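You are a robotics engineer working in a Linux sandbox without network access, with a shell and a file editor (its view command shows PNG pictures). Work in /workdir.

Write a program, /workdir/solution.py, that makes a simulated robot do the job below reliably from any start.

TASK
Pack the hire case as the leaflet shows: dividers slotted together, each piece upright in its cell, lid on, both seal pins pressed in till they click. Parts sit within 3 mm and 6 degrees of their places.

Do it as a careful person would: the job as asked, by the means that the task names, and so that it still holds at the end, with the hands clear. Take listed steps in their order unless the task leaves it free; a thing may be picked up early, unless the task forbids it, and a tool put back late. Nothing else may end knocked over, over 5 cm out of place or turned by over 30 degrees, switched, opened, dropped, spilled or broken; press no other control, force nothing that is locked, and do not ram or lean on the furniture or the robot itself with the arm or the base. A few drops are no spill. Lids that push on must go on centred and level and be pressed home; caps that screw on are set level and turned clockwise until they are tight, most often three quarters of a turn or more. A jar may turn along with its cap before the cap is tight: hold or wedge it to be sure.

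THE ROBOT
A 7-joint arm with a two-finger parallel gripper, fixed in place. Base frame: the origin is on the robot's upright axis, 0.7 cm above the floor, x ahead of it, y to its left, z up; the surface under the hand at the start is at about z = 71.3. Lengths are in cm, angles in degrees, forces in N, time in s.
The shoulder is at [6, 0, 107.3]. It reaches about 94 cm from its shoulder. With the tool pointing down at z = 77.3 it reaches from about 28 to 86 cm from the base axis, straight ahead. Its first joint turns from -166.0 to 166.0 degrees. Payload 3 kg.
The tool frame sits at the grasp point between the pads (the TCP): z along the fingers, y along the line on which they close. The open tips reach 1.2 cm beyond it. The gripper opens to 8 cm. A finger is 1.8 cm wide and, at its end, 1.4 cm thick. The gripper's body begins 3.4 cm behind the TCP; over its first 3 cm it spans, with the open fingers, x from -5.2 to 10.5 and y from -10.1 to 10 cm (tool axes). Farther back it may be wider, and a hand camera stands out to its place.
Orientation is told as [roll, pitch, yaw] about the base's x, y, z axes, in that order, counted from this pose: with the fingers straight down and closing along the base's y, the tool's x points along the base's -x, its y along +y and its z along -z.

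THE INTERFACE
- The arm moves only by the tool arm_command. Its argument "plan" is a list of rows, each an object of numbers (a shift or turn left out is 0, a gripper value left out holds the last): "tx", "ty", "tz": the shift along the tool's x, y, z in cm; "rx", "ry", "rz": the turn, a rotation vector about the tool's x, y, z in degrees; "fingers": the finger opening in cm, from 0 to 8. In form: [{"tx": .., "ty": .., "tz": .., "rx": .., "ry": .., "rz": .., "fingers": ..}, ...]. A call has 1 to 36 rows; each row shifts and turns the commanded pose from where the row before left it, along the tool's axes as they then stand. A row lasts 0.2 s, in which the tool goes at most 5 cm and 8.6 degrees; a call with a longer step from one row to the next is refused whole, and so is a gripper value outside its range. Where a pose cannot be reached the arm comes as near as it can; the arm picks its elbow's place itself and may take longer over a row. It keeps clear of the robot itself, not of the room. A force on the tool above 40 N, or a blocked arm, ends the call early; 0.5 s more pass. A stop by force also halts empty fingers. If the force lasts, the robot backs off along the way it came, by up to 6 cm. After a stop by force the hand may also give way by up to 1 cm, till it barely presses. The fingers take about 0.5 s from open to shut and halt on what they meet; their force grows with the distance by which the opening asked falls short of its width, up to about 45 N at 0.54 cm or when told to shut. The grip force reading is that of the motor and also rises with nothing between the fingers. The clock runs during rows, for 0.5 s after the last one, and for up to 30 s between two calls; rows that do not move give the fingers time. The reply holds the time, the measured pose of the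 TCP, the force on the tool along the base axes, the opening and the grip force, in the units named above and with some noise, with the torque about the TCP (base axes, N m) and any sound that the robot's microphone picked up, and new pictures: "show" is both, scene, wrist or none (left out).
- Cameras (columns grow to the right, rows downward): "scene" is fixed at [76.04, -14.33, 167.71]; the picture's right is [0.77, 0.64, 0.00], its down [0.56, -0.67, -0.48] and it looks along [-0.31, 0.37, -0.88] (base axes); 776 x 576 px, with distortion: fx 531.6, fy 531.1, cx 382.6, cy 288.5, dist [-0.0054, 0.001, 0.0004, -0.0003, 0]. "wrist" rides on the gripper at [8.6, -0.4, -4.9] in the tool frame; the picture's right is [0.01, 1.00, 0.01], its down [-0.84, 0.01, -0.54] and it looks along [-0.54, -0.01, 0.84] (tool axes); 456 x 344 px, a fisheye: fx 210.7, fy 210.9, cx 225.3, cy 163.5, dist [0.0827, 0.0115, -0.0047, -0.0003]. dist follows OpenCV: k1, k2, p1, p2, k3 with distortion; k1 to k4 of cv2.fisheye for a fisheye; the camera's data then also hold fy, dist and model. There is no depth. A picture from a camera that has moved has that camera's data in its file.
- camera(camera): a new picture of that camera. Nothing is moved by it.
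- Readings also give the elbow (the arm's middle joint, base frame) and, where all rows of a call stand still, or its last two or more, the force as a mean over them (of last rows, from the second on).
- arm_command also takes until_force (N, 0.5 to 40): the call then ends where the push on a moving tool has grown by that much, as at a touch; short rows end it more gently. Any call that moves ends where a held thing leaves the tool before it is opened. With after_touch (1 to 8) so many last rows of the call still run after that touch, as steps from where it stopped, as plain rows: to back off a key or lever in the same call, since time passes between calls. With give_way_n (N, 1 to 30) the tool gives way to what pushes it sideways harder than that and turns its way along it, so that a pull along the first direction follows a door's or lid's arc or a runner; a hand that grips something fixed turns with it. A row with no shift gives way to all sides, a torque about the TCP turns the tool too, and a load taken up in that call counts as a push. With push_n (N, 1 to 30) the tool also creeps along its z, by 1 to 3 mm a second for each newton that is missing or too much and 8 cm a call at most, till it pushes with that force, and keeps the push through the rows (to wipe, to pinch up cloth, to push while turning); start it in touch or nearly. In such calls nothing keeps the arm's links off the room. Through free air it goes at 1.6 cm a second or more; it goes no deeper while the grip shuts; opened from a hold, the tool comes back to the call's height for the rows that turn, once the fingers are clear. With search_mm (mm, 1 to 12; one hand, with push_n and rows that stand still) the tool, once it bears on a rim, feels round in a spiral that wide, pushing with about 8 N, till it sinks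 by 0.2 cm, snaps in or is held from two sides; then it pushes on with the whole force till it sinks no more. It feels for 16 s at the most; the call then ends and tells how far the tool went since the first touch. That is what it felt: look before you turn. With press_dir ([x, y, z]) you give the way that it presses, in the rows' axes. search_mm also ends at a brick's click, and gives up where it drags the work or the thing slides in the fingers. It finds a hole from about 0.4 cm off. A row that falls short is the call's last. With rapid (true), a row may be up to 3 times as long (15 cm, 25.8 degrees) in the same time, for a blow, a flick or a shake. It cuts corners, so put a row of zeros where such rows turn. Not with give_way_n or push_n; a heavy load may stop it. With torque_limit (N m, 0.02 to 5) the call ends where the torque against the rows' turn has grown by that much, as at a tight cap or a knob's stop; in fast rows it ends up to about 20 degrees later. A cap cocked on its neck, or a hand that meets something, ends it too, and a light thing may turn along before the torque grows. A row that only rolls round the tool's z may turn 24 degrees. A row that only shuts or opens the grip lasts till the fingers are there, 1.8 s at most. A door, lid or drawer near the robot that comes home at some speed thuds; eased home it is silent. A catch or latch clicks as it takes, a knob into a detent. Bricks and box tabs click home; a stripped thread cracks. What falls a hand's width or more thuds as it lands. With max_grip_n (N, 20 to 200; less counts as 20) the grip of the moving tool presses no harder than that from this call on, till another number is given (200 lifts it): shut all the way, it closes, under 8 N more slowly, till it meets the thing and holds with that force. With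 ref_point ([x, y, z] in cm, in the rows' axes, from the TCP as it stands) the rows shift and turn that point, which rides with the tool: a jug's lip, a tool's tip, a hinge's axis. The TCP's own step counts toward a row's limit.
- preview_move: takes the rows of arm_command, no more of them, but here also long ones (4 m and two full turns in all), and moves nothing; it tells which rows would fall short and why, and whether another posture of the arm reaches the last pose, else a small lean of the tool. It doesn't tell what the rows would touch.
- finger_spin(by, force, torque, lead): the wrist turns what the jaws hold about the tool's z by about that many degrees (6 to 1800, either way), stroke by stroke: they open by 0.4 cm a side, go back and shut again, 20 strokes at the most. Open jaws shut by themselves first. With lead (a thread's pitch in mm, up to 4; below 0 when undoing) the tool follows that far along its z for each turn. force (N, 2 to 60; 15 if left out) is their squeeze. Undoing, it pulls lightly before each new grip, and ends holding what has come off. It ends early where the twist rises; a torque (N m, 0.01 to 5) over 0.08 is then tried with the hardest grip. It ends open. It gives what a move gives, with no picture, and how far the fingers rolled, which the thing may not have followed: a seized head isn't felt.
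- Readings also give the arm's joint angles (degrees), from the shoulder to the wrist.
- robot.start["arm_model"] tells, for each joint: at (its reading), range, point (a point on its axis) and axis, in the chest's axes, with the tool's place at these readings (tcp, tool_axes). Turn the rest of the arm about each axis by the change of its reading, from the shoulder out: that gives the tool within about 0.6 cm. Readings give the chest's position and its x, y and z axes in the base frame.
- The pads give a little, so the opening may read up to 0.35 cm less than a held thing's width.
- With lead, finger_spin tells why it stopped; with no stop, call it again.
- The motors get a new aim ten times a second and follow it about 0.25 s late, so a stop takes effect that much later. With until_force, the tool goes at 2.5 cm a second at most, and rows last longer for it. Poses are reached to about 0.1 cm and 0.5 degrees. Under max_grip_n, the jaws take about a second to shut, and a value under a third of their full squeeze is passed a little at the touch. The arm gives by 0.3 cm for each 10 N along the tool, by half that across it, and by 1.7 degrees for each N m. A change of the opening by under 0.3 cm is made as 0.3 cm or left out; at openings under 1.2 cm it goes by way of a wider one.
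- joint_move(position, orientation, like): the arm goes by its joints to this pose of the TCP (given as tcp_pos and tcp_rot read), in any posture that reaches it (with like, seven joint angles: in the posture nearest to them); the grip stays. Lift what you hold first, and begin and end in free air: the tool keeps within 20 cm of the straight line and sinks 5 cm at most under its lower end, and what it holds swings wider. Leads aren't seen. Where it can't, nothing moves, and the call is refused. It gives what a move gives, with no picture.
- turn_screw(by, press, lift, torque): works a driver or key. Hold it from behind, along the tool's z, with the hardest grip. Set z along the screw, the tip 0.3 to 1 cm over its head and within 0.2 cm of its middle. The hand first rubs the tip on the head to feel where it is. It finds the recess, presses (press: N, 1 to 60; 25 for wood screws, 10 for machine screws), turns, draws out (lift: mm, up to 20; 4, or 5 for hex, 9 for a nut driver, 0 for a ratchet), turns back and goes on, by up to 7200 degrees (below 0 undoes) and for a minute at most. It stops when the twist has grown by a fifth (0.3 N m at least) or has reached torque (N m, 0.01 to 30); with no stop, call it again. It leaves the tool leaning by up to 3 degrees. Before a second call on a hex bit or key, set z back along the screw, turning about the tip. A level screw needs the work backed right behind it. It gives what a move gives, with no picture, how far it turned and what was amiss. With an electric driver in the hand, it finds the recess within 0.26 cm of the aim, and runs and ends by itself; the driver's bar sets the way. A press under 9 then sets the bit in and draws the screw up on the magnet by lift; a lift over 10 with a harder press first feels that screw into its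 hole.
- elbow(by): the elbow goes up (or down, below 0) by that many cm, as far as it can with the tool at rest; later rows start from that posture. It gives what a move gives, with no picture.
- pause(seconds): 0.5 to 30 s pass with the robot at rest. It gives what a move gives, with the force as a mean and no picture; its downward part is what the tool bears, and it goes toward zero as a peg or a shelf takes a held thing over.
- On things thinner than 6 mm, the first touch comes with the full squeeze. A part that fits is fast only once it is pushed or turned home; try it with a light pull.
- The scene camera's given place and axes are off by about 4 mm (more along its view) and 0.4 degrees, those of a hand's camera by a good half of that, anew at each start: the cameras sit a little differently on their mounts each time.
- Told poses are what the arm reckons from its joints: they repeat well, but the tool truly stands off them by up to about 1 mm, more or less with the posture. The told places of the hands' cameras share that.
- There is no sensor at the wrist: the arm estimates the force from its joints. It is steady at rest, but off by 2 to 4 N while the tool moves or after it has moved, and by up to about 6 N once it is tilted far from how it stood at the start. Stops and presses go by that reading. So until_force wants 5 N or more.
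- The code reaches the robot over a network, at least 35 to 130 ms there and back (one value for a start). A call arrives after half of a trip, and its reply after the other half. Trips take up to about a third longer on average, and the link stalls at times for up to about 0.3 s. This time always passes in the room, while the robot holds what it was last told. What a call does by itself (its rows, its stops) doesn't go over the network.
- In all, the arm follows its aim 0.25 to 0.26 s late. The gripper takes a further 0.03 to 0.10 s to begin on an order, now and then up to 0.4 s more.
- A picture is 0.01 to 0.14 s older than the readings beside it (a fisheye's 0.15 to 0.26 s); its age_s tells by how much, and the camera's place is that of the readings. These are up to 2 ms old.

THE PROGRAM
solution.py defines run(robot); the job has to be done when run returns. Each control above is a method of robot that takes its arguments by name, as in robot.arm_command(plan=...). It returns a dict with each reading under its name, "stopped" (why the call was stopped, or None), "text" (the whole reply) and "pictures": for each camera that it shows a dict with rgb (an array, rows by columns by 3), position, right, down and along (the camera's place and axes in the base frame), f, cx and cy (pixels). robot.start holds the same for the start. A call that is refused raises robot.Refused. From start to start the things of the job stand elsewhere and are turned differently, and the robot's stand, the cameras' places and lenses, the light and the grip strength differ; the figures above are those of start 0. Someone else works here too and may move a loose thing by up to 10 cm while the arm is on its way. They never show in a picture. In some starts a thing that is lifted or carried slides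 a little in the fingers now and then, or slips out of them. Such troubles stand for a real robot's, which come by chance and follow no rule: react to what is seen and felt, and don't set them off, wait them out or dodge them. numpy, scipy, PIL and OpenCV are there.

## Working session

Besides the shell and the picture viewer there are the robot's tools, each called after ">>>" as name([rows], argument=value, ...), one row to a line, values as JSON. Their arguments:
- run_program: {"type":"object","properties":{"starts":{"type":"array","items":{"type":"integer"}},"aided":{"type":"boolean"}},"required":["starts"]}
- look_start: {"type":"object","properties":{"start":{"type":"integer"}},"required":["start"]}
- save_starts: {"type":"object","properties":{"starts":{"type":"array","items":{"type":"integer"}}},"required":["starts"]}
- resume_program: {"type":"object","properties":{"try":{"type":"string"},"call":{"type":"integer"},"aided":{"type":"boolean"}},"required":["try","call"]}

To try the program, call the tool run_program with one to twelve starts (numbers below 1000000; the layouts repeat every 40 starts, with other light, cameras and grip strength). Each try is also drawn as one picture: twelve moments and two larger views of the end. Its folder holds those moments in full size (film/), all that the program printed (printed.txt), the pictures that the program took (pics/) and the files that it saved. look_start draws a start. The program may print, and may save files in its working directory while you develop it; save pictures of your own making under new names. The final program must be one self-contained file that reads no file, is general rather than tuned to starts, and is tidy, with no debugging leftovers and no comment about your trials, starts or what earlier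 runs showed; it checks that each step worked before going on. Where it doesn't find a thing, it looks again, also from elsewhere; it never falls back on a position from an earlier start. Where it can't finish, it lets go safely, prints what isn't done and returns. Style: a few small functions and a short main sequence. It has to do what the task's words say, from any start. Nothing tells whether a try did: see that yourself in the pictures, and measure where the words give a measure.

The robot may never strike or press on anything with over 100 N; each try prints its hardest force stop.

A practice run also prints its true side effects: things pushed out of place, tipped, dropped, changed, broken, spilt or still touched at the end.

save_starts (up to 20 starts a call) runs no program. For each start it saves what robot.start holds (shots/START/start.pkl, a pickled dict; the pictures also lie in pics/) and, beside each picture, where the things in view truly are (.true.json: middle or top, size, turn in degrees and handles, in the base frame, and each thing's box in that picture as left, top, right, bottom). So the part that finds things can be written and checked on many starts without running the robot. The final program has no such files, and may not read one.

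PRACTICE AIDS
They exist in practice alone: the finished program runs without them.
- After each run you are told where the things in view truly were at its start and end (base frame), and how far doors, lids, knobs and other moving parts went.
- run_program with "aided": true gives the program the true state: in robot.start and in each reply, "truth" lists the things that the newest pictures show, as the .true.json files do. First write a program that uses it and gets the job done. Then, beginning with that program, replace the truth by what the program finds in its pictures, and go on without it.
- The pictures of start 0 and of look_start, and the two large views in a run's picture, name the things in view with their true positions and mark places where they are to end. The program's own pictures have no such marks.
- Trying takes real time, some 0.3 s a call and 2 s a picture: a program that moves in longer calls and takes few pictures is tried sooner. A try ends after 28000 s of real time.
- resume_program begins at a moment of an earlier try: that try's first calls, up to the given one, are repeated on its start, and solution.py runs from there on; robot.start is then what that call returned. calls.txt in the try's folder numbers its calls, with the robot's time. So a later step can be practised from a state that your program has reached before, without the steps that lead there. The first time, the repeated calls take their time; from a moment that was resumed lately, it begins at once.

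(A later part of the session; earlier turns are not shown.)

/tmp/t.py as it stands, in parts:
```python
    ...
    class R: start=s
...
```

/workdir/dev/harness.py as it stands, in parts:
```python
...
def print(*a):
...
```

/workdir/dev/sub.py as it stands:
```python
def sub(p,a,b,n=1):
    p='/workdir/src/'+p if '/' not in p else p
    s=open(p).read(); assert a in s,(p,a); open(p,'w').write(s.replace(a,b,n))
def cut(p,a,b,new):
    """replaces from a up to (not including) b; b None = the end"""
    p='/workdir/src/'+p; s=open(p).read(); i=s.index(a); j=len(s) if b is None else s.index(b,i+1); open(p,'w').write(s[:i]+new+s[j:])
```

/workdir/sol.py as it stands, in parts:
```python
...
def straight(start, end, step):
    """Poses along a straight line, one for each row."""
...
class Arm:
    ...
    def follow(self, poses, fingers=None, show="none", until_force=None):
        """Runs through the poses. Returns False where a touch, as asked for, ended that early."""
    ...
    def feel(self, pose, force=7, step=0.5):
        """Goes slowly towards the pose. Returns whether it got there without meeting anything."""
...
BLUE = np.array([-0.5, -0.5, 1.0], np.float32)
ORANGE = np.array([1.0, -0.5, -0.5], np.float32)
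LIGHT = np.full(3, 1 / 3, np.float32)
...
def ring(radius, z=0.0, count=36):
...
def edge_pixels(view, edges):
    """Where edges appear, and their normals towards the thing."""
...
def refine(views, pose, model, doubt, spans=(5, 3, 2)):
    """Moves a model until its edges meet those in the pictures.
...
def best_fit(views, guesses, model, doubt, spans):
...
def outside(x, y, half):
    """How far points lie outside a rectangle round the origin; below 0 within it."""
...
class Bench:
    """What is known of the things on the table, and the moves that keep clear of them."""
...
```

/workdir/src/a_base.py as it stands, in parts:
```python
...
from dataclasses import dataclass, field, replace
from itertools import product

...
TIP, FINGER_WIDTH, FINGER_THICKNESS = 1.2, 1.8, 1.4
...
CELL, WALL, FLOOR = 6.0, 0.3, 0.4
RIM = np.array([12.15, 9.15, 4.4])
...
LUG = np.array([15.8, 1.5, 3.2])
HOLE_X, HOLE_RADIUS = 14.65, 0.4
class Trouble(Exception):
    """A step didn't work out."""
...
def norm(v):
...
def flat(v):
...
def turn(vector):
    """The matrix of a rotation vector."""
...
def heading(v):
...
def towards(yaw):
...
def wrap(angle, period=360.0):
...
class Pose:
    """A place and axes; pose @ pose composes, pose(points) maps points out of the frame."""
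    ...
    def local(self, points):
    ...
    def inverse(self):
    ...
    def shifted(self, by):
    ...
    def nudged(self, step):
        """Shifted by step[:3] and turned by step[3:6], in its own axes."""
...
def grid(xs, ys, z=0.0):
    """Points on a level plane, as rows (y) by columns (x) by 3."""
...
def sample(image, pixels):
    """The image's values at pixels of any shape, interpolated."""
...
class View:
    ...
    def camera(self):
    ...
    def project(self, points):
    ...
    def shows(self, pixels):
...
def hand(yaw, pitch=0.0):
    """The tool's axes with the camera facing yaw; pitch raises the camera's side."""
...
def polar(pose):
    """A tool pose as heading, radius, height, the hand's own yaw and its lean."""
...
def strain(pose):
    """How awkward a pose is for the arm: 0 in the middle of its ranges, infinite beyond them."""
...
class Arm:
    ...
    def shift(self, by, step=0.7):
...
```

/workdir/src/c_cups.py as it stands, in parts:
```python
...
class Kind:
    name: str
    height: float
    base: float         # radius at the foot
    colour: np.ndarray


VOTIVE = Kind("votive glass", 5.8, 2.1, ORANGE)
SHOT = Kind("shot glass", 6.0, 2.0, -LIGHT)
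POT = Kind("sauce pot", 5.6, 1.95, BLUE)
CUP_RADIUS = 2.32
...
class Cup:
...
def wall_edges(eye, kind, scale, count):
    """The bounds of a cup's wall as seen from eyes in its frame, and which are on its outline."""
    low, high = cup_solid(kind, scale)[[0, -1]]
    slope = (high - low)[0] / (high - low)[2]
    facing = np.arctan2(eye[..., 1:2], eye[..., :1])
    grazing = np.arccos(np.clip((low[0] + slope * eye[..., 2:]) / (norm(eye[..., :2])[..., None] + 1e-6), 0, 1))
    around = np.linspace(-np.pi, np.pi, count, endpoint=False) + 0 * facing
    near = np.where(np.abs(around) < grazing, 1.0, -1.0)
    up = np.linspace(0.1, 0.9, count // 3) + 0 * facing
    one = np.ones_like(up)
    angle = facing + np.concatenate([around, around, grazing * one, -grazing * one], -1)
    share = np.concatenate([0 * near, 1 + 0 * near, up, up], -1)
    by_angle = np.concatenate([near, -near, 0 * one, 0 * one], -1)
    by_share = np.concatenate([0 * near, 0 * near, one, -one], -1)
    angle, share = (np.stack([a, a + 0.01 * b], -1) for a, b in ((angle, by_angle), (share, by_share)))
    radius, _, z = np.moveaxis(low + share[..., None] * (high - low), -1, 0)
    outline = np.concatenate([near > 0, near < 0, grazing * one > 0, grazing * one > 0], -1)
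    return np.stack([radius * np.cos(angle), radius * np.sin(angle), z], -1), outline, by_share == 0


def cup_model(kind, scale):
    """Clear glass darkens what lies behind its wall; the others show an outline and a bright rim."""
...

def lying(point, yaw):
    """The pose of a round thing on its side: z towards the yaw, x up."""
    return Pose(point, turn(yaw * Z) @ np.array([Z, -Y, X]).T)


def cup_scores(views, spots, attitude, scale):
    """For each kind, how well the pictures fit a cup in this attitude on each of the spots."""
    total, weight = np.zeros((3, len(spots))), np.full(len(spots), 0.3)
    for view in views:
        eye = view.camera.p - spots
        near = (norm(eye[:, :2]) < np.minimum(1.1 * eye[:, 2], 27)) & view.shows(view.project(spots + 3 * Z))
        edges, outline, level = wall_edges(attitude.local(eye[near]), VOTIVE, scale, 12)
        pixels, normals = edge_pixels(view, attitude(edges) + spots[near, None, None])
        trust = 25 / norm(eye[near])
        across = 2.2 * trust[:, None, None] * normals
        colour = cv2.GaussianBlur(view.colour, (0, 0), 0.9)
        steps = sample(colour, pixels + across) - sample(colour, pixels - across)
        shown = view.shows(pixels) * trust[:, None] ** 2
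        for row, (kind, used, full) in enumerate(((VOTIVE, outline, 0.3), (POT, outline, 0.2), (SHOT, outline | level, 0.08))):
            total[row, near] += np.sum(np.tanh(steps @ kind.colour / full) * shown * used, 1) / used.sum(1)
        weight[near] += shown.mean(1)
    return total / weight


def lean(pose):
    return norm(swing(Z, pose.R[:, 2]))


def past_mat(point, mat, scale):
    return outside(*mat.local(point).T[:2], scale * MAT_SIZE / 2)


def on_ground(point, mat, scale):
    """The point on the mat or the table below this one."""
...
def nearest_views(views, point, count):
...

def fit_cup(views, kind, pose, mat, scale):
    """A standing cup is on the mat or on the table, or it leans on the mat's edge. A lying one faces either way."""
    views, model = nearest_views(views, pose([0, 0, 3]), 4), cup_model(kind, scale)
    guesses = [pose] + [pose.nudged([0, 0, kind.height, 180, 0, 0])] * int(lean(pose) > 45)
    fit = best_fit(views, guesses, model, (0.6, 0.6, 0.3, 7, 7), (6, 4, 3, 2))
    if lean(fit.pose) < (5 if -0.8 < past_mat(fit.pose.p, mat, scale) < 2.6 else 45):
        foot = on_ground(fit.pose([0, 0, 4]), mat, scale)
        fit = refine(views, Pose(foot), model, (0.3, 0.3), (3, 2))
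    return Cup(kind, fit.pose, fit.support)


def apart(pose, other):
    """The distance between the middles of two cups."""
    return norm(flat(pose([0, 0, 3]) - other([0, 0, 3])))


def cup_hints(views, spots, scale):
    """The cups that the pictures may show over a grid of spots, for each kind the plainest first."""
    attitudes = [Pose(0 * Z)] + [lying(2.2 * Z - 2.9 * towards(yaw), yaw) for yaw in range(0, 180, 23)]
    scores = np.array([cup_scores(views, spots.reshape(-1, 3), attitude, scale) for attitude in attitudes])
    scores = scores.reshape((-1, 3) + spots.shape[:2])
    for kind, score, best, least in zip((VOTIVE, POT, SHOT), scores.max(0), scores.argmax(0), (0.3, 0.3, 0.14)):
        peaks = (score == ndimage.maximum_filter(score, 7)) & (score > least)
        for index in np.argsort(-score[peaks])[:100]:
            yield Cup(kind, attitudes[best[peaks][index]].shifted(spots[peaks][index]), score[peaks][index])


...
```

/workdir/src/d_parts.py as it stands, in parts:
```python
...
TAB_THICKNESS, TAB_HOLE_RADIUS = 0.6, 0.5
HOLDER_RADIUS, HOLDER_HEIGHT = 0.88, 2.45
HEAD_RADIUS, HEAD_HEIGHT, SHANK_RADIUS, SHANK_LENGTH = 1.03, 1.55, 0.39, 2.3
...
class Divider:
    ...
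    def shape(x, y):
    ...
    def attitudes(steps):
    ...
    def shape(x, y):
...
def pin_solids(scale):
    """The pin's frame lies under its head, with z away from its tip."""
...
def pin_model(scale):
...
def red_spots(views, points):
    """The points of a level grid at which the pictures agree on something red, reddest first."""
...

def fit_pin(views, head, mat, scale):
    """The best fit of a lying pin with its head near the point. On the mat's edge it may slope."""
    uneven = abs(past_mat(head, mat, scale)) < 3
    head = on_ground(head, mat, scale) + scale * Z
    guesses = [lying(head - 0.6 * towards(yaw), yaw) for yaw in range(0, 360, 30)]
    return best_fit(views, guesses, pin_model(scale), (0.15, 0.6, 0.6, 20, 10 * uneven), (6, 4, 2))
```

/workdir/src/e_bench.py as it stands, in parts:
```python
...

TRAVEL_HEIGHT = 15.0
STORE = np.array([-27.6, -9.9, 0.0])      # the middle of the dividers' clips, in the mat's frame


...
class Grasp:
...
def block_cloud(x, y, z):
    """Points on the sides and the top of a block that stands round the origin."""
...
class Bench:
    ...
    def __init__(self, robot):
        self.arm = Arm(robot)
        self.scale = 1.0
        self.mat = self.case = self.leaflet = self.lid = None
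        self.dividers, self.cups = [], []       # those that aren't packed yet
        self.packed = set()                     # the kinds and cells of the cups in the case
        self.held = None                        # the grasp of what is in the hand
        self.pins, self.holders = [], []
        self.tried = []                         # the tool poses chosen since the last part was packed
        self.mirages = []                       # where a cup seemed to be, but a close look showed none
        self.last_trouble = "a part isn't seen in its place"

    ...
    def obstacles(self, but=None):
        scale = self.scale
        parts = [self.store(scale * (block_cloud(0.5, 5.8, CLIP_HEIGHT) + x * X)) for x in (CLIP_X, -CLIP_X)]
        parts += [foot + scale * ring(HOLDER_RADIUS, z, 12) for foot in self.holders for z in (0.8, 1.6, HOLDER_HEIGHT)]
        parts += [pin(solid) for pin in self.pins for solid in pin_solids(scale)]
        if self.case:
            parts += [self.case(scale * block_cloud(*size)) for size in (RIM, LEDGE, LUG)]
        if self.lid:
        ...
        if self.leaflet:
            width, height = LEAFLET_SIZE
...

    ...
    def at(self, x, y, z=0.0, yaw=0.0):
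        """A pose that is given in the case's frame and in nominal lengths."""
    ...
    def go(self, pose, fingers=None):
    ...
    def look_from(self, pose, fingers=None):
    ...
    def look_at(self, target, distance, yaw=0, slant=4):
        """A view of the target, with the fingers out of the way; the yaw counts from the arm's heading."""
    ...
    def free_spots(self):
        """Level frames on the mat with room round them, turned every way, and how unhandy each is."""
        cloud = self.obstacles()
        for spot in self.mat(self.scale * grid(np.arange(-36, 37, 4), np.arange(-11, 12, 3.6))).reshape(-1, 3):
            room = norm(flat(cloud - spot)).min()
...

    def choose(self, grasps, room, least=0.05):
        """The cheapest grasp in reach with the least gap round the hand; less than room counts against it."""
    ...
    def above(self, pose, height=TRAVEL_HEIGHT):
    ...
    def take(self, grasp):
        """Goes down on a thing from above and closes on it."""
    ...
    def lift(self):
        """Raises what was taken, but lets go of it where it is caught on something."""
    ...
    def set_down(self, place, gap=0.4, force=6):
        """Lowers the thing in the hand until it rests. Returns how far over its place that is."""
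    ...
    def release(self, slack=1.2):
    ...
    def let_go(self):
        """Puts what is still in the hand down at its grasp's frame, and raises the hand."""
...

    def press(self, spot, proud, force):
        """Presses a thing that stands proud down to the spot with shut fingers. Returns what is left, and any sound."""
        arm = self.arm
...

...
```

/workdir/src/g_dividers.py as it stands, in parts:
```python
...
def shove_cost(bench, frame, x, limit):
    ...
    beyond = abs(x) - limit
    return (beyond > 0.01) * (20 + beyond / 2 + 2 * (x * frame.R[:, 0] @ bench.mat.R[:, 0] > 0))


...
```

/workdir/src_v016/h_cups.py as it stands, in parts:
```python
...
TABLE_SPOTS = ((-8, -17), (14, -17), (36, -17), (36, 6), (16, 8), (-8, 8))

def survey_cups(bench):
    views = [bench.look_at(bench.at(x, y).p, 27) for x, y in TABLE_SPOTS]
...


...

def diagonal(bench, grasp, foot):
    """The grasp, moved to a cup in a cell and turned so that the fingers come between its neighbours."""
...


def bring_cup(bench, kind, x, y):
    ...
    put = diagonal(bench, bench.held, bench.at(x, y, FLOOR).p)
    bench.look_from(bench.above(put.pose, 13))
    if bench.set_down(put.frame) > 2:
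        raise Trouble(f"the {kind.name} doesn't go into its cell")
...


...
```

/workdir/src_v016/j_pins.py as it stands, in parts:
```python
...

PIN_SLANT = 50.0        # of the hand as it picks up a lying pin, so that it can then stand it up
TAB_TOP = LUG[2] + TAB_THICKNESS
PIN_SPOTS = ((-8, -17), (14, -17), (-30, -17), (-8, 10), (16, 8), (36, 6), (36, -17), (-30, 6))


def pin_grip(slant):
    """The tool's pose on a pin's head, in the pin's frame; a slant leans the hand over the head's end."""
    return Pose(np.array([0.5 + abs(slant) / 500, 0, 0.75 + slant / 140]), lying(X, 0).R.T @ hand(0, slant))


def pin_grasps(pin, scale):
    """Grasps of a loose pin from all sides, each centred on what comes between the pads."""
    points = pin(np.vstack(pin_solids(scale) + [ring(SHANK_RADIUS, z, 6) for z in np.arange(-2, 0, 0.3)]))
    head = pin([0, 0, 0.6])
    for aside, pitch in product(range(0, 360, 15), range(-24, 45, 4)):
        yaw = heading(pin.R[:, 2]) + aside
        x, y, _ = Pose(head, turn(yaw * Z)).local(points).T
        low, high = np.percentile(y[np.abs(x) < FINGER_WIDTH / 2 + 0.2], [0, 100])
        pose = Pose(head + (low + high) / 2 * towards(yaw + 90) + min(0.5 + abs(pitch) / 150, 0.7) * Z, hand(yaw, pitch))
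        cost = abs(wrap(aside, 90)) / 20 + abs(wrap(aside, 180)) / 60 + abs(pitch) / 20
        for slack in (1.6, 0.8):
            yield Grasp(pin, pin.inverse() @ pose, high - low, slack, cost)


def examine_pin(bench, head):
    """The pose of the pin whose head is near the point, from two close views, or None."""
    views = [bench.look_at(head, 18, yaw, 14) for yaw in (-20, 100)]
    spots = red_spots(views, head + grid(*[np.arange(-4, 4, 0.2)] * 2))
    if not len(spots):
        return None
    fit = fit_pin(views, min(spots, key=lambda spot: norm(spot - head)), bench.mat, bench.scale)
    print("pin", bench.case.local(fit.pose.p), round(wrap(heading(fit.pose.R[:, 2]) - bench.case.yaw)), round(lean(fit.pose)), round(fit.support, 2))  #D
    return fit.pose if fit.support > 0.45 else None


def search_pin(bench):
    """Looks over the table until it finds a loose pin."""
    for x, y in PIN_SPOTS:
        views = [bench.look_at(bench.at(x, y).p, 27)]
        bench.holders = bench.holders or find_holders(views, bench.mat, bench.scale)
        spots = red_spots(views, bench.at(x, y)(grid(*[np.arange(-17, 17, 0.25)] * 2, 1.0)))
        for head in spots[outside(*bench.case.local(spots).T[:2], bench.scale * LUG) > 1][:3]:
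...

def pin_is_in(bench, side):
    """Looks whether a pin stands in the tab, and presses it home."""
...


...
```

```bash
cd /workdir && cat > /tmp/e.py <<'E'
exec(open('/workdir/dev/sub.py').read())
sub('c_cups.py','''    colour: np.ndarray

''','''    colour: np.ndarray
    contrast: float     # the step in that colour at its outline
    least: float        # the score at which it is worth fitting

''')
sub('c_cups.py','5.8, 2.1, ORANGE)','5.8, 2.1, ORANGE, 0.3, 0.3)')
sub('c_cups.py','6.0, 2.0, -LIGHT)','6.0, 2.0, -LIGHT, 0.08, 0.14)')
sub('c_cups.py','5.6, 1.95, BLUE)','5.6, 1.95, BLUE, 0.2, 0.3)\nKINDS = (VOTIVE, POT, SHOT)')
cut('c_cups.py','def lying(','def lean(','''def lying(point, yaw):
    """The pose of a round thing on its side: z towards the yaw, x up."""
    return Pose(point, turn(yaw * Z) @ np.array([Z, -Y, X]).T)


STANDING = [Pose(0 * Z)]
LYING = [lying(2.2 * Z - 2.9 * towards(yaw), yaw) for yaw in range(0, 180, 15)]


def cup_scores(views, spots, kind, attitude, scale):
    """How well the pictures fit such a cup on each of the spots. Lying glass shows as two dark lines."""
    total, weight = np.zeros(spots.shape[:-1]), np.full(spots.shape[:-1], 0.3)
    for view in views:
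        eye = view.camera.p - spots
        near = (norm(flat(eye)) < np.minimum(1.1 * eye[..., 2], 27)) & view.shows(view.project(spots + 3 * Z))
        edges, outline, level = wall_edges(attitude.local(eye[near]), kind, scale, 12)
        pixels, normals = edge_pixels(view, attitude(edges) + spots[near][:, None, None])
        trust = 25 / norm(eye[near])[:, None]
        across, shown = 2.2 * trust[..., None] * normals, view.shows(pixels) * trust ** 2
        image = cv2.GaussianBlur(view.colour @ kind.colour, (0, 0), 0.9) / kind.contrast
        if kind is SHOT and lean(attitude) > 45:
            lines = cv2.dilate(np.tanh(cv2.morphologyEx(image / 1.5, cv2.MORPH_TOPHAT, np.ones((9, 9)))), np.ones((3, 3)))
            steps = sample(lines, pixels + across / 2) - sample(lines, pixels - 2.5 * across)
            total[near] += (steps * shown)[~level].reshape(-1, 2, 4).mean(2).min(1)
        else:
            steps = np.tanh(sample(image, pixels + across) - sample(image, pixels - across))
            total[near] += np.average(steps * shown, 1, outline | level & (kind is SHOT))
        weight[near] += shown.mean(1)
    return total / weight


''')
cut('c_cups.py','def cup_hints',None,'''def cup_hints(views, spots, kind, attitudes, scale):
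    """The cups of a kind that the pictures may show on a grid of spots, the plainest first."""
    scores = np.array([cup_scores(views, spots, kind, attitude, scale) for attitude in attitudes])
    score, best = scores.max(0), scores.argmax(0)
    peaks = (score == ndimage.maximum_filter(score, 7)) & (score > kind.least)
    for index in np.argsort(-score[peaks])[:100]:
        yield Cup(kind, attitudes[best[peaks][index]].shifted(spots[peaks][index]), score[peaks][index])


def find_cups(views, spots, mat, scale):
    """The standing cups on a grid of spots, the plainest first."""
    found, cups = [], []
    for kind in KINDS:
        for hint in cup_hints(views, spots, kind, STANDING, scale):
            if all(apart(cup.pose, hint.pose) > 3.6 for cup in found if cup.support > 0.45):
                found.append(fit_cup(views, hint, mat, scale))
    for cup in sorted(found, key=lambda cup: -cup.support):
        if cup.support > 0.28 and all(apart(other.pose, cup.pose) > 3.8 for other in cups):
            cups.append(cup)
    return cups
''')
cut('c_cups.py','def fit_cup','def apart','''def fit_cup(views, hint, mat, scale):
    """A standing cup is on the mat or on the table, or it leans on the mat's edge. A lying one faces either way."""
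    kind, pose = hint.kind, hint.pose
    views, model = nearest_views(views, pose([0, 0, 3]), 4), cup_model(kind, scale)
    guesses = [pose] + [pose.nudged([0, 0, scale * kind.height, 180, 0, 0])] * int(lean(pose) > 45)
    fit = best_fit(views, guesses, model, (0.6, 0.6, 0.3, 7, 7), (6, 4, 3, 2))
    if lean(fit.pose) < (5 if -0.8 < past_mat(fit.pose.p, mat, scale) < 2.6 else 45):
        foot = on_ground(fit.pose([0, 0, 4]), mat, scale)
        fit = refine(views, Pose(foot), model, (0.3, 0.3), (3, 2))
    return Cup(kind, fit.pose, 0.6 * fit.support + 0.4 * hint.support)


''')
sub('d_parts.py','HOLDER_RADIUS, HOLDER_HEIGHT = 0.88, 2.45','HOLDER = np.array([0.8, 0.8, 2.45])')
cut('d_parts.py','def fit_pin',None,'''def fit_pin(views, head, mat, scale):
    """The best fit of a pin with its head near the point. It lies, sloping on the mat's edge, or stands on its head."""
    uneven = abs(past_mat(head, mat, scale)) < 3
    below, model = on_ground(head, mat, scale), pin_model(scale)
    guesses = [lying(below + scale * Z - 0.6 * towards(yaw), yaw) for yaw in range(0, 360, 30)]
    fits = [best_fit(views, guesses, model, (0.15 * uneven, 0.6, 0.6, 20, 10 * uneven), (6, 4, 2)),
            refine(views, Pose(below + scale * HEAD_HEIGHT * Z, turn(180 * X)), model, (0.6, 0.6), (6, 4, 2))]
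    return max(fits, key=lambda fit: fit.support)
''')
sub('e_bench.py','''STORE = np.array([-27.6, -9.9, 0.0])      # the middle of the dividers' clips, in the mat's frame
''','''STORE = np.array([-27.6, -9.9, 0.0])      # the middle of the dividers' clips, which are part of the mat
HOLDERS = np.array([[-3.38, -12.1, 0.0], [3.38, -12.1, 0.0]])       # and so are two tubes for the pins
''')
sub('e_bench.py','''        self.dividers, self.cups = [], []       # those that aren't packed yet
''','''        self.dividers, self.cups, self.pins = [], [], []        # the loose ones
''')
sub('e_bench.py','''        self.pins, self.holders = [], []
''','')
sub('e_bench.py','''        self.mirages = []                       # where a cup seemed to be, but a close look showed none
''','')
sub('e_bench.py','''        parts += [foot + scale * ring(HOLDER_RADIUS, z, 12) for foot in self.holders for z in (0.8, 1.6, HOLDER_HEIGHT)]
''','''        parts += [self.mat(scale * (block_cloud(*HOLDER) + foot)) for foot in HOLDERS]
''')
sub('e_bench.py','np.arange(-36, 37, 4)','np.arange(-16, 37, 4)')
sub('e_bench.py','''    def press(self''','''    def put_aside(self, then):
        """Sets the thing in the hand down on a free spot with room for the next grasp, whose frame tells its attitude."""
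        places = [(spot @ then.frame, cost) for spot, cost in self.free_spots()]
        place = self.choose([replace(then, frame=at, cost=cost + min(strain(at @ self.held.grip), 3)) for at, cost in places], 2).frame
        self.tried.pop()
        turns = {by: Pose(place.p, turn(by * Z) @ place.R) for by in range(-180, 180, 15)}
        self.held = self.choose([replace(self.held, frame=at, slack=1.6, cost=abs(by) / 30) for by, at in turns.items()], 0.1, -1)
        print("  aside", self.case.local(self.held.frame.p), polar(self.held.pose).round())  #D
        self.lift()
        self.let_go()

    def press(self''')
cut('h_cups.py','def survey_cups','def diagonal','''def examine_cup(bench, hint):
    """What three close views make of a doubtful cup, standing or lying."""
    middle, scale = flat(hint.pose([0, 0, 3])) + bench.mat.p[2] * Z, bench.scale
    views = [bench.look_at(middle + 2 * Z, 21, yaw, 25) for yaw in (-75, 45, 165)]
    spots = middle + grid(*[np.arange(-3, 3, 0.3)] * 2, -0.2)
    cups = [fit_cup(views, best, bench.mat, scale) for attitudes in (STANDING, LYING)
            for best in islice(cup_hints(views, spots, hint.kind, attitudes, scale), 1)]
    print("  examined", hint.kind.name, bench.case.local(middle)[:2], round(lean(hint.pose)), round(hint.support, 2), [(round(lean(c.pose)), round(wrap(heading(c.pose.R[:, 2]) - bench.case.yaw)), round(float(c.support), 2)) for c in cups])  #D
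    return max(cups + [replace(hint, support=0)], key=lambda cup: cup.support)


def survey_cups(bench):
    """Finds the loose cups: the plain ones first and, while some of a kind are missing, doubtful and lying ones."""
    scale = bench.scale
    views = [bench.look_at(bench.at(x, y).p, 27) for x, y in TABLE_SPOTS]
    spots = bench.case(grid(np.arange(-24, 54, 0.45), np.arange(-29, 26, 0.45), -0.2))
    standing, bench.cups = find_cups(views, spots, bench.mat, scale), []
    for kind in KINDS:
        missing = 4 - sum(packed is kind for packed, _, _ in bench.packed)
        hints = chain([cup for cup in standing if cup.kind is kind], islice(cup_hints(views, spots, kind, LYING, scale), 12))
        while missing and (cup := next(hints, None)):
            loose = outside(*bench.case.local(cup.pose([0, 0, 3]))[:2], scale * RIM) > 1
            if loose and all(apart(cup.pose, other.pose) > 3.8 for other in bench.cups):
                if cup.support < SURE or lean(cup.pose) > 45:
                    cup = examine_cup(bench, cup)
                if cup.support >= SURE:
                    bench.cups.append(cup)
                    missing -= 1
    print("cups", [(c.kind.name[:2], *bench.case.local(c.pose.p)[:2].round(1).tolist(), round(lean(c.pose)), round(float(c.support), 2)) for c in bench.cups])  #D


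def side_grip(x, z, yaw, pitch):
    """The tool's pose in the frame of a round thing on its side; at yaw 0 the pitch leans the hand towards +z."""
    return Pose(np.array([x, 0, z]), lying(X, 0).R.T @ hand(yaw, pitch))


def standing_grasps(cup, scale):
    """Grasps of the part that stands out of the case. A leaning hand reaches farther, most with its pads' tips."""
    lowest = scale * (RIM[2] - FLOOR) + 0.25
    for pitch, short in [(pitch, 0) for pitch in (0, 15, -15, 28, -28, 40)] + [(44, 0.4), (48, 0.8)]:
        height = lowest + TIP * np.cos(np.radians(pitch)) + FINGER_WIDTH / 2 * np.sin(np.radians(abs(pitch)))
        for yaw, slack in product(range(0, 360, 15), (2.6, 1.0)):
            grip = Pose((height - short / 2) * Z + short * towards(yaw), hand(yaw, pitch))
            yield Grasp(cup.pose, grip, 2 * scale * CUP_RADIUS, slack, abs(pitch) / 12 + 3 * short, cup)


def lying_grasps(cup, scale):
    """Grasps of a lying cup. A hand that leans far over its mouth can stand it up; any other can only move it."""
    righting = [(0, 52, 6), (180, -30, 6.5), (180, -20, 7.5)]
    moving = [(yaw, pitch, DETOUR + abs(pitch) / 20) for yaw, pitch in product((0, 180), (0, 20, -15, 40, 55))]
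    for (yaw, pitch, cost), slack in product(righting + moving, (2.6, 1.0)):
        grip = side_grip(0.2, scale * cup.kind.height - 1.8, yaw, pitch)
        yield Grasp(cup.pose, grip, 2 * scale * (CUP_RADIUS - 0.1), slack, cost, cup)


def cup_grasps(cup, scale):
    return (lying_grasps if lean(cup.pose) > 45 else standing_grasps)(cup, scale)


def choose_cup(bench, kind):
    """The handiest grasp of a cup of this kind or, where there is no room for any, of the nearest other cup."""
    if not any(cup.kind is kind for cup in bench.cups):
        survey_cups(bench)
    wanted = [cup for cup in bench.cups if cup.kind is kind]
    if not wanted:
        raise Trouble(f"no {kind.name} is to be seen")
    with suppress(NoRoom):
        return bench.choose([grasp for cup in wanted for grasp in cup_grasps(cup, bench.scale)], 1.2)
    others = {cup: min(apart(cup.pose, one.pose) for one in wanted) for cup in bench.cups if cup not in wanted}
    return bench.choose([replace(grasp, cost=grasp.cost + distance / 2) for cup, distance in others.items() if distance < 16
                         for grasp in cup_grasps(cup, bench.scale)], 1.2)


def pick_cup(bench, grasp):
    """Closes on a cup after a look whether it is still there."""
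    kind = grasp.thing.kind
    view = bench.look_from(bench.above(grasp.pose, 13), fingers=grasp.opening)
    level = (0, 0.3, 0.3) if lean(grasp.frame) > 45 else (0.3, 0.3)
    fit = refine([view], grasp.frame, cup_model(kind, bench.scale), level, (5, 3, 2))
    print(kind.name, bench.case.local(grasp.frame.p), round(lean(grasp.frame)), "grasp", polar(grasp.pose)[[1, 3, 4, 5]].round(), grasp.slack, "relook", (fit.pose.p - grasp.frame.p)[:2], round(fit.support, 2))  #D
    if fit.support < 0.35 or norm(fit.pose.p - grasp.frame.p) > 0.6:
        raise Trouble(f"the {kind.name} has moved")
    bench.take(replace(grasp, frame=fit.pose))
    bench.cups.remove(grasp.thing)


def take_cup(bench, kind):
    """Gets a cup of this kind into the hand, first standing it up or clearing the way where that is needed."""
    for _ in range(6):
        grasp = choose_cup(bench, kind)
        pick_cup(bench, grasp)
        if grasp.thing.kind is kind and lean(grasp.frame) < 45:
            return bench.lift()
        attitude = LYING[0] if grasp.cost >= DETOUR else STANDING[0]
        bench.put_aside(next(cup_grasps(replace(grasp.thing, pose=attitude), bench.scale)))
        bench.cups = []
    raise Trouble(f"no {kind.name} can be made to stand ready")


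''')
sub('h_cups.py','''

def examine_cup''','''SURE = 0.4      # the support from which on a cup is taken to be there


def examine_cup''')
sub('h_cups.py','    bench.look_from(bench.above(put.pose, 13))\n','    bench.go(bench.above(put.pose, 13))\n')
sub('e_bench.py','''TRAVEL_HEIGHT = 15.0
''','''TRAVEL_HEIGHT = 15.0
DETOUR = 20.0       # the cost of a grasp that only serves to move a thing to where it can be taken
''')
sub('g_dividers.py','(20 + beyond / 2','(DETOUR + beyond / 2')
sub('a_base.py','from itertools import product','from itertools import chain, islice, product')
cut('j_pins.py','PIN_SLANT = ','def pin_is_in','''TAB_TOP = LUG[2] + TAB_THICKNESS
PIN_SPOTS = ((-8, -17), (14, -17), (-30, -17), (-8, 10), (16, 8), (36, 6), (36, -17), (-30, 6))


def slant_grasp(pin, scale):
    """The grasp of a lying pin with the hand leaning over its head, so that it can be stood on its tip."""
    return Grasp(pin, side_grip(0.6, 1.1, 0, 50), 2 * scale * HEAD_RADIUS, 3.0, 0, pin)


def moving_grasps(pin, scale):
    """Grasps of a lying pin from all sides, each centred on what comes between the pads."""
    points = pin(np.vstack(pin_solids(scale) + [ring(SHANK_RADIUS, z, 6) for z in np.arange(-2, 0, 0.3)]))
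    head = pin([0, 0, 0.6])
    for aside, pitch in product(range(0, 360, 15), range(-24, 45, 4)):
        yaw = heading(pin.R[:, 2]) + aside
        x, y, _ = Pose(head, turn(yaw * Z)).local(points).T
        low, high = np.percentile(y[np.abs(x) < FINGER_WIDTH / 2 + 0.2], [0, 100])
        pose = Pose(head + (low + high) / 2 * towards(yaw + 90) + min(0.5 + abs(pitch) / 150, 0.7) * Z, hand(yaw, pitch))
        cost = 2 + abs(wrap(aside, 90)) / 20 + abs(wrap(aside, 180)) / 60 + abs(pitch) / 20
        for slack in (1.6, 0.8):
            yield Grasp(pin, pin.inverse() @ pose, high - low, slack, cost, pin)


def tipping_grasps(pin, scale):
    """Grasps of a pin that stands on its head. Their frame lies flat once the pin is sure to fall on its side."""
    tilted, grip = Pose(0.45 * X, turn(-20 * Y)), side_grip(0.3, -0.1, 0, -45)
    for yaw in range(0, 360, 15):
        yield Grasp(pin.nudged([0, 0, 0, 0, 0, yaw]) @ tilted.inverse(), tilted @ grip, 2 * scale * HEAD_RADIUS, 1.6, 2, pin)


def pin_grasps(bench, pin):
    if lean(pin) > 150:
        return list(tipping_grasps(pin, bench.scale))
    lies_flat = abs(lean(pin) - 90) < 2
    return [slant_grasp(pin, bench.scale)] * int(lies_flat) + list(moving_grasps(pin, bench.scale))


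def examine_pin(bench, head):
    """The pose of the pin whose head is near the point, from two close views, or None."""
    views = [bench.look_at(head, 18, yaw, 14) for yaw in (-20, 100)]
    spots = red_spots(views, head + grid(*[np.arange(-4, 4, 0.2)] * 2))
    if not len(spots):
        return None
    fit = fit_pin(views, min(spots, key=lambda spot: norm(spot - head)), bench.mat, bench.scale)
    print("pin", bench.case.local(fit.pose.p), round(wrap(heading(fit.pose.R[:, 2]) - bench.case.yaw)), round(lean(fit.pose)), round(fit.support, 2))  #D
    return fit.pose if fit.support > 0.45 else None


def survey_pins(bench, count):
    """Looks over the table, first where pins were last, until it has found that many loose ones."""
    places, bench.pins = [bench.case.local(pin.p)[:2] for pin in bench.pins] + list(PIN_SPOTS), []
    for x, y in places:
        area = bench.at(x, y)
        spots = red_spots([bench.look_at(area.p, 27)], area(grid(*[np.arange(-17, 17, 0.25)] * 2, 1.0)))
        for head in spots[outside(*bench.case.local(spots).T[:2], bench.scale * LUG) > 0.5][:4]:
            if all(norm(head - pin.p) > 2.5 for pin in bench.pins) and (pin := examine_pin(bench, head)):
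                bench.pins.append(pin)
            if len(bench.pins) == count:
                return
    if not bench.pins:
        raise Trouble("no loose pin is to be seen")


def pick_pin(bench, grasp):
    """Closes on a pin after a look whether it is still there."""
    pin = grasp.thing
    view = bench.look_from(bench.above(grasp.pose, 7), fingers=grasp.opening)
    fit = refine([view], pin, pin_model(bench.scale), (0.3, 0.3) if lean(pin) > 150 else (0, 0.3, 0.3, 5), (5, 3, 2))
    print("  grasp", grasp.grip.p, polar(grasp.pose).round(), round(grasp.width, 1), grasp.slack, round(grasp.cost, 1), "relook", pin.local(fit.pose.p), round(fit.support, 2))  #D
    if fit.support < 0.4:
        raise Trouble("the pin has moved")
    bench.take(replace(grasp, frame=fit.pose @ pin.inverse() @ grasp.frame))
    bench.pins = [other for other in bench.pins if other is not pin]


def take_pin(bench, count):
    """Gets one of that many pins into the slanting hand, first laying it elsewhere where there is no room for that."""
    for _ in range(5):
        survey_pins(bench, count)
        grasp = bench.choose([grasp for pin in bench.pins for grasp in pin_grasps(bench, pin)], 0.6, -0.5)
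        pick_pin(bench, grasp)
        if grasp.cost == 0:
            return bench.lift()
        laid = bench.put_aside(slant_grasp(lying(bench.scale * Z, 0), bench.scale))
        bench.pins, count = [laid], 1
    raise Trouble("the pin doesn't stay where it is laid")


def bring_pin(bench, side):
    """Stands a pin in the hole of a tab, with the hand leaning away from the case."""
    take_pin(bench, 2 if side < 0 else 1)
    seats = [(bench.at(side * HOLE_X, 0, TAB_TOP + 1, 90 - 90 * side + by), abs(by) / 30) for by in range(-60, 61, 15)]
    put = bench.choose([replace(bench.held, frame=seat, slack=0, cost=cost) for seat, cost in seats], 0.3)
    bench.go(put.pose.shifted(8 * Z))
    for aside in (0 * X, 0.2 * X, -0.2 * X, 0.2 * Y, -0.2 * Y):
        if bench.set_down(put.frame @ Pose(aside - bench.scale * Z), SHANK_LENGTH + 0.3, 9) < 1.45:
            return bench.release(2)
        bench.arm.shift(3 * Z)
    raise Trouble("the pin doesn't go into its hole")


''')
sub('e_bench.py','''        self.lift()
        self.let_go()
''','''        self.lift()
        self.let_go()
        return place
''')
E
python3 /tmp/e.py; dev/mk.sh dev/harness.py; grep -n "def trim" -A4 src/a_base.py; cat > dev/tl.py <<'E'
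exec(open('/workdir/dev/t.py').read())
for r in sum((runs(g) for g in sys.argv[1:]),[]):
    sv=[j for j in r.idx if 'survey_cups' in r.L[j][3] and 'examine' not in r.L[j][3]]
    if not sv: continue
    s=r.scale; mat=r.case.nudged([-2.45*s,-4.32*s,0,0,0,0]); t=time.process_time()
    V=[r.view(j) for j in (sv[-6:] if '017' in r.path else sv[:6])]
    feet = r.case(grid(np.arange(-24, 54, 0.45), np.arange(-29, 26, 0.45), -0.2))
    C=[c for c in find_cups(V,feet,mat,s) if outside(*r.case.local(c.pose([0,0,3]))[:2], s * RIM) > 1]
    if '017' in r.path: C+=[c for k in KINDS for c in islice(cup_hints(V,feet,k,LYING,s),12) if all(apart(c.pose,o.pose)>3.8 for o in C if o.support>.4)]
    print(r.path[-11:],'%.0fs'%(time.process_time()-t),' | '.join(k.name[:2]+' '+' '.join(['%d'%(100*c.support)+('L(%d,%d)'%(*r.case.local(c.pose([0,0,3]))[:2],) if lean(c.pose)>45 else '') for c in C if c.kind is k][:8]) for k in (VOTIVE,POT,SHOT)),flush=True)
E
(python3 dev/tl.py '017_start1*' '016_start2[123]' > /tmp/o1 &  python3 dev/tl.py '017_start[2-9]*' '016_start27' '015_start[456]' > /tmp/o2; wait); cat /tmp/o1 /tmp/o2
```

```text
321:    def trim(self):
322-        """Draws the reckoned aim towards the measured pose; for an arm at rest in free air."""
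323-        error = self.aim.step_to(self.pose)
324-        self.aim = self.aim.nudged(error if norm(error[:3]) > 0.3 or norm(error[3:]) > 1 else 0.3 * error)
325-
/017_start1 23s vo 64 60 43 | sa 76 66 53 44L(45,-1) 34L(2,0) 34L(4,0) 30L(6,0) | sh 61 58 36 32 30 28 28 28
017_start13 23s vo 61 60 56 54 | sa 68 67 55 56L(43,-15) | sh 47 40 39 63L(25,-13) 42L(-24,-14) 37L(-15,2) 34L(-21,-14) 33L(-12,25)
017_start15 22s vo 72 64 62 | sa 70 60 57 57 | sh 51 47 41 29 28 37L(-24,-10) 32L(-4,25) 29L(-4,21)
017_start16 22s vo 75 62 57 45L(17,-13) | sa 75 58 45 39 | sh 55 42 42 36 29 34L(-24,-17) 34L(-15,1) 33L(-20,-17)
017_start17 22s vo 74 73 71 34L(19,-13) 30L(6,-5) | sa 70 69 65 29 53L(3,0) 44L(38,-14) 41L(-4,0) 39L(-8,0) | sh 55 50 38 31 67L(29,-13) 41L(-1,20) 41L(0,21) 36L(-3,21)
017_start18 26s vo 72 64 55 50L(41,-19) | sa 79 70 52 31 39L(-14,-16) 30L(12,0) | sh 53 52 47 54L(31,-14) 32L(-13,19) 30L(53,-24) 29L(40,-21) 28L(-12,21)
016_start21 6s vo 73 59 57 53 | sa 71 70 67 59 | sh 54 53 49 46
016_start22 6s vo 71 69 66 58 | sa 72 66 55 55 | sh 52 46 39 35
016_start23 6s vo 73 67 64 60 | sa 83 74 69 68 | sh 54 53 52 46 30
/017_start2 25s vo 74 67 59 | sa 78 74 64 55L(42,-15) | sh 56 47 44 29 67L(37,0) 58L(42,-16) 45L(-12,21) 32L(-21,-17)
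/017_start7 24s vo 72 65 59 55L(33,-3) | sa 78 72 60 53 30L(36,-1) | sh 53 51 39 43L(33,-20) 29L(-15,4) 27L(-13,0) 26L(-13,2) 25L(-24,-14)
/017_start9 23s vo 73 71 68 65 | sa 78 71 47 48L(10,-14) 30L(23,-9) | sh 68 56 44 41 33L(-12,2) 30L(-12,4) 30L(-14,24) 28L(-22,-19)
017_start20 24s vo 75 67 63 62 | sa 81 75 67 65 32L(3,0) 32L(3,-6) | sh 53 52 52 37 29 50L(-5,20) 37L(-1,20) 36L(15,21)
017_start25 23s vo 70 69 63 38L(25,0) | sa 78 72 66 53L(22,-17) | sh 49 49 49 34 50L(-4,25) 35L(14,24) 32L(16,24) 31L(50,-28)
016_start27 6s vo 73 72 63 50 | sa 67 66 56 52 | sh 53 45 45 39 37
/015_start4 6s vo 72 67 64 63 | sa 77 74 67 59 | sh 64 63 61 47 31
/015_start5 6s vo 72 63 63 51 | sa 75 73 67 64 | sh 50 49 49 45
/015_start6 5s vo 73 73 69 68 | sa 79 71 68 63 | sh 56 56 50 43
```

```bash
cd /workdir && cat > /tmp/e.py <<'E'
exec(open('/workdir/dev/sub.py').read())
sub('c_cups.py','''    outline = np.concatenate([near > 0, near < 0, grazing * one > 0, grazing * one > 0], -1)
''','''    outline = np.concatenate([near * (eye - low)[..., 2:], near * (high - eye)[..., 2:], grazing * one, grazing * one], -1) > 0
''')
sub('j_pins.py','''    lies_flat = abs(lean(pin) - 90) < 2
''','''    lies_flat = abs(lean(pin) - 90) < 2 and not -1.2 < past_mat(pin.p, bench.mat, bench.scale) < 4.5
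''')
sub('j_pins.py','bench.above(grasp.pose, 7)','bench.above(grasp.pose, 9.5)')
E
python3 /tmp/e.py; cat > dev/inj.py <<'E'

# ---- dev: drop injection
_lift = Bench.lift; _count = {}
def lift(bench):
    _lift(bench); arm = bench.arm; thing = bench.held.thing
    if not hasattr(bench, "rng"):
        bench.rng = rng = np.random.default_rng(int(abs(arm.robot.start["tcp_pos"][0]) * 1000) + SEED)
        bench.when = {"div": [int(rng.integers(5))], "pin": [0, 3], **{k.name: [int(rng.integers(4))] for k in KINDS}}
    rng = bench.rng
    key = "div" if isinstance(thing, Divider) else thing.kind.name if isinstance(thing, Cup) else "pin"
    n = _count[key] = _count.get(key, -1) + 1
    if n in bench.when[key]:
        h = rng.uniform(2, 8)
        if isinstance(thing, Cup):
            if lean(arm.aim) < 170: return bench.when[key].append(n + 1)
            arm.feel(Pose(arm.aim.p - 0.3 * Z, arm.aim.R @ turn(50 * Y)), step=1); arm.grip(8)
        else:
            arm.follow(straight(arm.aim, arm.aim.shifted((h - 3) * Z).nudged([0, rng.normal() * .2, 0, rng.normal() * 2, rng.normal() * 2, rng.normal() * 1]), 1))
            arm.grip(4)
        bench.held = None; print("DROP", key, n, h)
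        raise Trouble("dropped")
Bench.lift = lift
SEED = 0
E
dev/mk.sh dev/inj.py dev/harness.py; cat dev/sum.py
```

```text
import sys,glob,re
for f in sorted(glob.glob('/workdir/runs/%s/out.txt'%sys.argv[1]),key=lambda f:(f.split('/')[-2][:3],int(re.search(r'start(\d+)',f).group(1)))):
    L=open(f).read().splitlines(); print('==',f.split('/')[-2],L[-1])
    n=0
    for l in L[:-1]:
        if re.search('TROUBLE|caught|track|unwound|Stopped|Error|pressed.*None',l):
            n+=1
            if n<12: print('  ',l[:150])
```

>>> run_program(starts=[17,18,16,13], aided=true)

```text
start 17: the program ran to its end; ended at 1541 s after 473 calls; force stops 0; side effects: none; picture: runs/020_start17/film.png
truly, at the start (base frame, cm): long divider middle [27.9, 56.6, 75.4], turned 132.0 degrees; long divider middle [29.9, 59.8, 75.4], turned -49.0 degrees; short divider middle [21.9, 52.8, 75.4], turned 131.0 degrees; short divider middle [23.9, 54.6, 75.4], turned 131.0 degrees; short divider middle [25.9, 56.3, 75.4], turned 131.0 degrees; shot glass middle [84.9, 21.3, 76.5], turned -55.0 degrees; shot glass middle [66.5, 11.5, 76.5], turned 28.0 degrees; shot glass middle [77.0, 41.3, 76.3], turned -70.0 degrees; shot glass middle [77.8, 34.7, 76.5], turned -56.0 degrees; votive glass middle [66.1, 21.9, 76.4], turned 31.0 degrees; votive glass middle [73.7, 19.3, 76.4], turned -27.0 degrees; votive glass middle [49.6, 20.8, 76.4], turned -30.0 degrees; votive glass middle [59.5, 17.9, 76.4], turned -145.0 degrees; sauce pot middle [68.1, -4.5, 76.0], turned -137.0 degrees; sauce pot middle [71.0, 2.8, 76.3], turned -58.0 degrees; sauce pot middle [76.7, 7.1, 76.3], turned 136.0 degrees
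truly, at the end (base frame, cm): long divider middle [59.4, 44.2, 75.8], turned 131.0 degrees; long divider middle [54.7, 40.2, 75.8], turned -49.0 degrees; short divider middle [57.1, 42.2, 75.8], turned 41.0 degrees; short divider middle [61.1, 37.6, 75.8], turned 41.0 degrees; short divider middle [53.1, 46.9, 75.8], turned 41.0 degrees; shot glass middle [50.5, 40.4, 76.9], turned -29.0 degrees; shot glass middle [63.8, 43.9, 76.9], turned 54.0 degrees; shot glass middle [77.0, 41.3, 76.3], turned -71.0 degrees; shot glass middle [59.8, 48.6, 76.9], turned -45.0 degrees; votive glass middle [63.1, 35.2, 76.8], turned 57.0 degrees; votive glass middle [59.1, 39.9, 76.8], turned 29.0 degrees; votive glass middle [55.1, 44.5, 76.8], turned -20.0 degrees; votive glass middle [51.0, 49.1, 76.8], turned -119.0 degrees; sauce pot middle [68.0, -4.6, 76.0], turned -137.0 degrees; sauce pot middle [71.0, 2.7, 76.3], turned -58.0 degrees; sauce pot middle [76.8, 7.1, 76.3], turned 137.0 degrees
cpu 113 calls 474 pics 265

start 18: the program ran to its end; ended at 655 s after 259 calls; force stops 0; side effects: none; picture: runs/020_start18/film.png
truly, at the start (base frame, cm): long divider middle [42.3, 25.4, 74.1], turned 91.0 degrees; long divider middle [44.8, 25.5, 74.1], turned 91.0 degrees; short divider middle [34.6, 25.2, 74.1], turned -89.0 degrees; short divider middle [37.2, 25.3, 74.1], turned -95.0 degrees; short divider middle [39.6, 24.4, 74.1], turned 84.0 degrees; shot glass middle [41.9, -35.7, 75.2], turned 18.0 degrees; shot glass middle [57.1, -33.2, 75.2], turned 144.0 degrees; shot glass middle [69.8, -42.6, 74.9], turned 164.0 degrees; shot glass middle [39.9, -8.7, 75.2], turned 125.0 degrees; votive glass middle [57.5, -24.9, 75.1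], turned 108.0 degrees; votive glass middle [32.8, -9.3, 74.9], turned 177.0 degrees; votive glass middle [35.1, -46.6, 74.5], turned -160.0 degrees; votive glass middle [69.4, -35.3, 74.8], turned 32.0 degrees; sauce pot middle [33.4, -24.9, 74.8], turned 46.0 degrees; sauce pot middle [45.5, -24.6, 75.0], turned 47.0 degrees; sauce pot middle [37.9, 8.5, 75.0], turned 85.0 degrees
truly, at the end (base frame, cm): long divider middle [57.4, -4.0, 74.5], turned 91.0 degrees; long divider middle [51.6, -4.1, 74.5], turned 91.0 degrees; short divider middle [54.5, -4.1, 74.5], turned -179.0 degrees; short divider middle [54.4, 1.8, 74.5], turned -179.0 degrees; short divider middle [54.7, -9.8, 74.5], turned 1.0 degrees; shot glass middle [41.9, -35.7, 75.2], turned 18.0 degrees; shot glass middle [57.1, -33.2, 75.2], turned 144.0 degrees; shot glass middle [69.8, -42.6, 74.9], turned 164.0 degrees; shot glass middle [39.9, -8.7, 75.2], turned 125.0 degrees; votive glass middle [54.4, -1.2, 75.5], turned 125.0 degrees; votive glass middle [54.3, 4.8, 75.5], turned -100.0 degrees; votive glass middle [54.7, -7.0, 75.5], turned 33.0 degrees; sauce pot middle [33.4, -24.9, 74.8], turned 45.0 degrees; sauce pot middle [45.5, -24.6, 75.0], turned 47.0 degrees; sauce pot middle [37.9, 8.5, 75.0], turned 85.0 degrees; sauce pot middle [60.5, -39.9, 75.0], turned -169.0 degrees
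cpu 74 calls 260 pics 108

start 16: the program ran to its end; ended at 1443 s after 493 calls; force stops 0; side effects: none; picture: runs/020_start16/film.png
truly, at the start (base frame, cm): long divider middle [23.2, 48.5, 74.9], turned 131.0 degrees; long divider middle [25.3, 49.3, 74.9], turned 134.0 degrees; short divider middle [17.4, 41.9, 74.9], turned -48.0 degrees; short divider middle [19.4, 45.2, 74.9], turned 131.0 degrees; short divider middle [21.3, 46.8, 74.9], turned 131.0 degrees; shot glass middle [76.7, 1.9, 75.6], turned -175.0 degrees; shot glass middle [34.5, 18.4, 75.6], turned -178.0 degrees; shot glass middle [50.5, -0.4, 75.6], turned -40.0 degrees; shot glass middle [74.0, 18.3, 75.9], turned -83.0 degrees; votive glass middle [66.8, -2.2, 75.8], turned 14.0 degrees; votive glass middle [52.8, 10.6, 75.8], turned 3.0 degrees; votive glass middle [65.0, 3.1, 75.8], turned 33.0 degrees; votive glass middle [65.4, 20.0, 75.8], turned -173.0 degrees; sauce pot middle [83.8, 5.6, 75.2], turned -111.0 degrees; sauce pot middle [58.3, -9.2, 75.2], turned -66.0 degrees; sauce pot middle [86.9, 13.1, 75.5], turned -48.0 degrees
truly, at the end (base frame, cm): long divider middle [49.1, 31.7, 75.2], turned 131.0 degrees; long divider middle [53.5, 35.5, 75.2], turned 131.0 degrees; short divider middle [51.3, 33.6, 75.2], turned -139.0 degrees; short divider middle [47.5, 38.1, 75.2], turned 41.0 degrees; short divider middle [55.1, 29.3, 75.2], turned 41.0 degrees; shot glass middle [44.9, 32.0, 76.3], turned -133.0 degrees; shot glass middle [57.5, 35.2, 76.3], turned -167.0 degrees; shot glass middle [53.9, 39.5, 76.3], turned -57.0 degrees; votive glass middle [53.2, 31.4, 76.2], turned 55.0 degrees; votive glass middle [45.6, 40.2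, 76.2], turned 29.0 degrees; votive glass middle [49.4, 35.8, 76.2], turned 44.0 degrees; votive glass middle [56.9, 27.0, 76.2], turned 167.0 degrees; sauce pot middle [83.8, 5.6, 75.2], turned -111.0 degrees; sauce pot middle [58.3, -9.2, 75.2], turned -66.0 degrees; sauce pot middle [87.0, 13.0, 75.5], turned -48.0 degrees; sauce pot middle [69.2, 14.9, 75.7], turned -44.0 degrees
.p), 40, self.mat.p[2] + 35, 0, 0, 0]))
    ~~~~~~~^^^^^^^^^^^^^^^^^^^^^^^^^^^^^^^^^^^^^^^^^^^^^^^^^^^^^^^^^^^^^^^^^^^^
  File "solution.py", line 1137, in go
    self.arm.follow(self.route(pose), fingers)
    ~~~~~~~~~~~~~~~^^^^^^^^^^^^^^^^^^^^^^^^^^^
  File "solution.py", line 318, in follow
    self._check_stop()
    ~~~~~~~~~~~~~~~~^^
  File "solution.py", line 341, in _check_stop
    raise Trouble(self.reply["stopped"] or "a pose is out of reach")
<run_path>.Trouble: a pose is out of reach

cpu 111 calls 494 pics 224

start 13: the program ran to its end; ended at 1461 s after 585 calls; force stops 1, the hardest at 40 N; side effects: none; picture: runs/020_start13/film.png
truly, at the start (base frame, cm): long divider middle [12.5, 67.1, 73.5], turned 140.0 degrees; long divider middle [14.1, 69.1, 73.5], turned 140.0 degrees; short divider middle [7.5, 61.3, 73.5], turned 140.0 degrees; short divider middle [9.2, 63.2, 73.5], turned 140.0 degrees; short divider middle [10.8, 65.2, 73.5], turned 140.0 degrees; shot glass middle [60.4, 21.7, 74.6], turned -47.0 degrees; shot glass middle [32.5, 35.8, 74.3], turned 94.0 degrees; shot glass middle [45.9, 72.7, 74.3], turned -108.0 degrees; shot glass middle [54.4, 30.2, 74.6], turned 50.0 degrees; votive glass middle [68.1, 21.2, 73.9], turned -135.0 degrees; votive glass middle [76.2, 46.8, 74.2], turned 5.0 degrees; votive glass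 middle [66.2, 40.4, 74.5], turned 158.0 degrees; votive glass middle [58.4, 62.0, 74.2], turned 41.0 degrees; sauce pot middle [41.6, 32.0, 74.4], turned -6.0 degrees; sauce pot middle [62.1, 14.5, 73.8], turned 134.0 degrees; sauce pot middle [65.3, 56.2, 74.1], turned 90.0 degrees
truly, at the end (base frame, cm): long divider middle [41.2, 54.2, 73.9], turned -39.0 degrees; long divider middle [44.9, 58.7, 73.9], turned 141.0 degrees; short divider middle [43.1, 56.4, 73.9], turned 51.0 degrees; short divider middle [38.5, 60.2, 73.9], turned 51.0 degrees; short divider middle [47.6, 52.8, 73.9], turned 51.0 degrees; shot glass middle [37.1, 53.7, 74.9], turned -13.0 degrees; shot glass middle [49.0, 59.1, 74.9], turned 83.0 degrees; shot glass middle [41.6, 49.9, 74.9], turned 138.0 degrees; shot glass middle [44.6, 62.8, 74.9], turned 71.0 degrees; votive glass middle [36.3, 61.9, 74.8], turned -85.0 degrees; votive glass middle [49.9, 50.9, 74.8], turned -77.0 degrees; votive glass middle [40.9, 58.3, 74.8], turned 149.0 degrees; votive glass middle [45.3, 54.6, 74.8], turned -43.0 degrees; sauce pot middle [53.6, 55.4, 74.8], turned 0.0 degrees; sauce pot middle [40.0, 66.4, 74.8], turned 169.0 degrees; sauce pot middle [46.3, 46.3, 74.8], turned -175.0 degrees
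cpu 40 calls 586 pics 180
```

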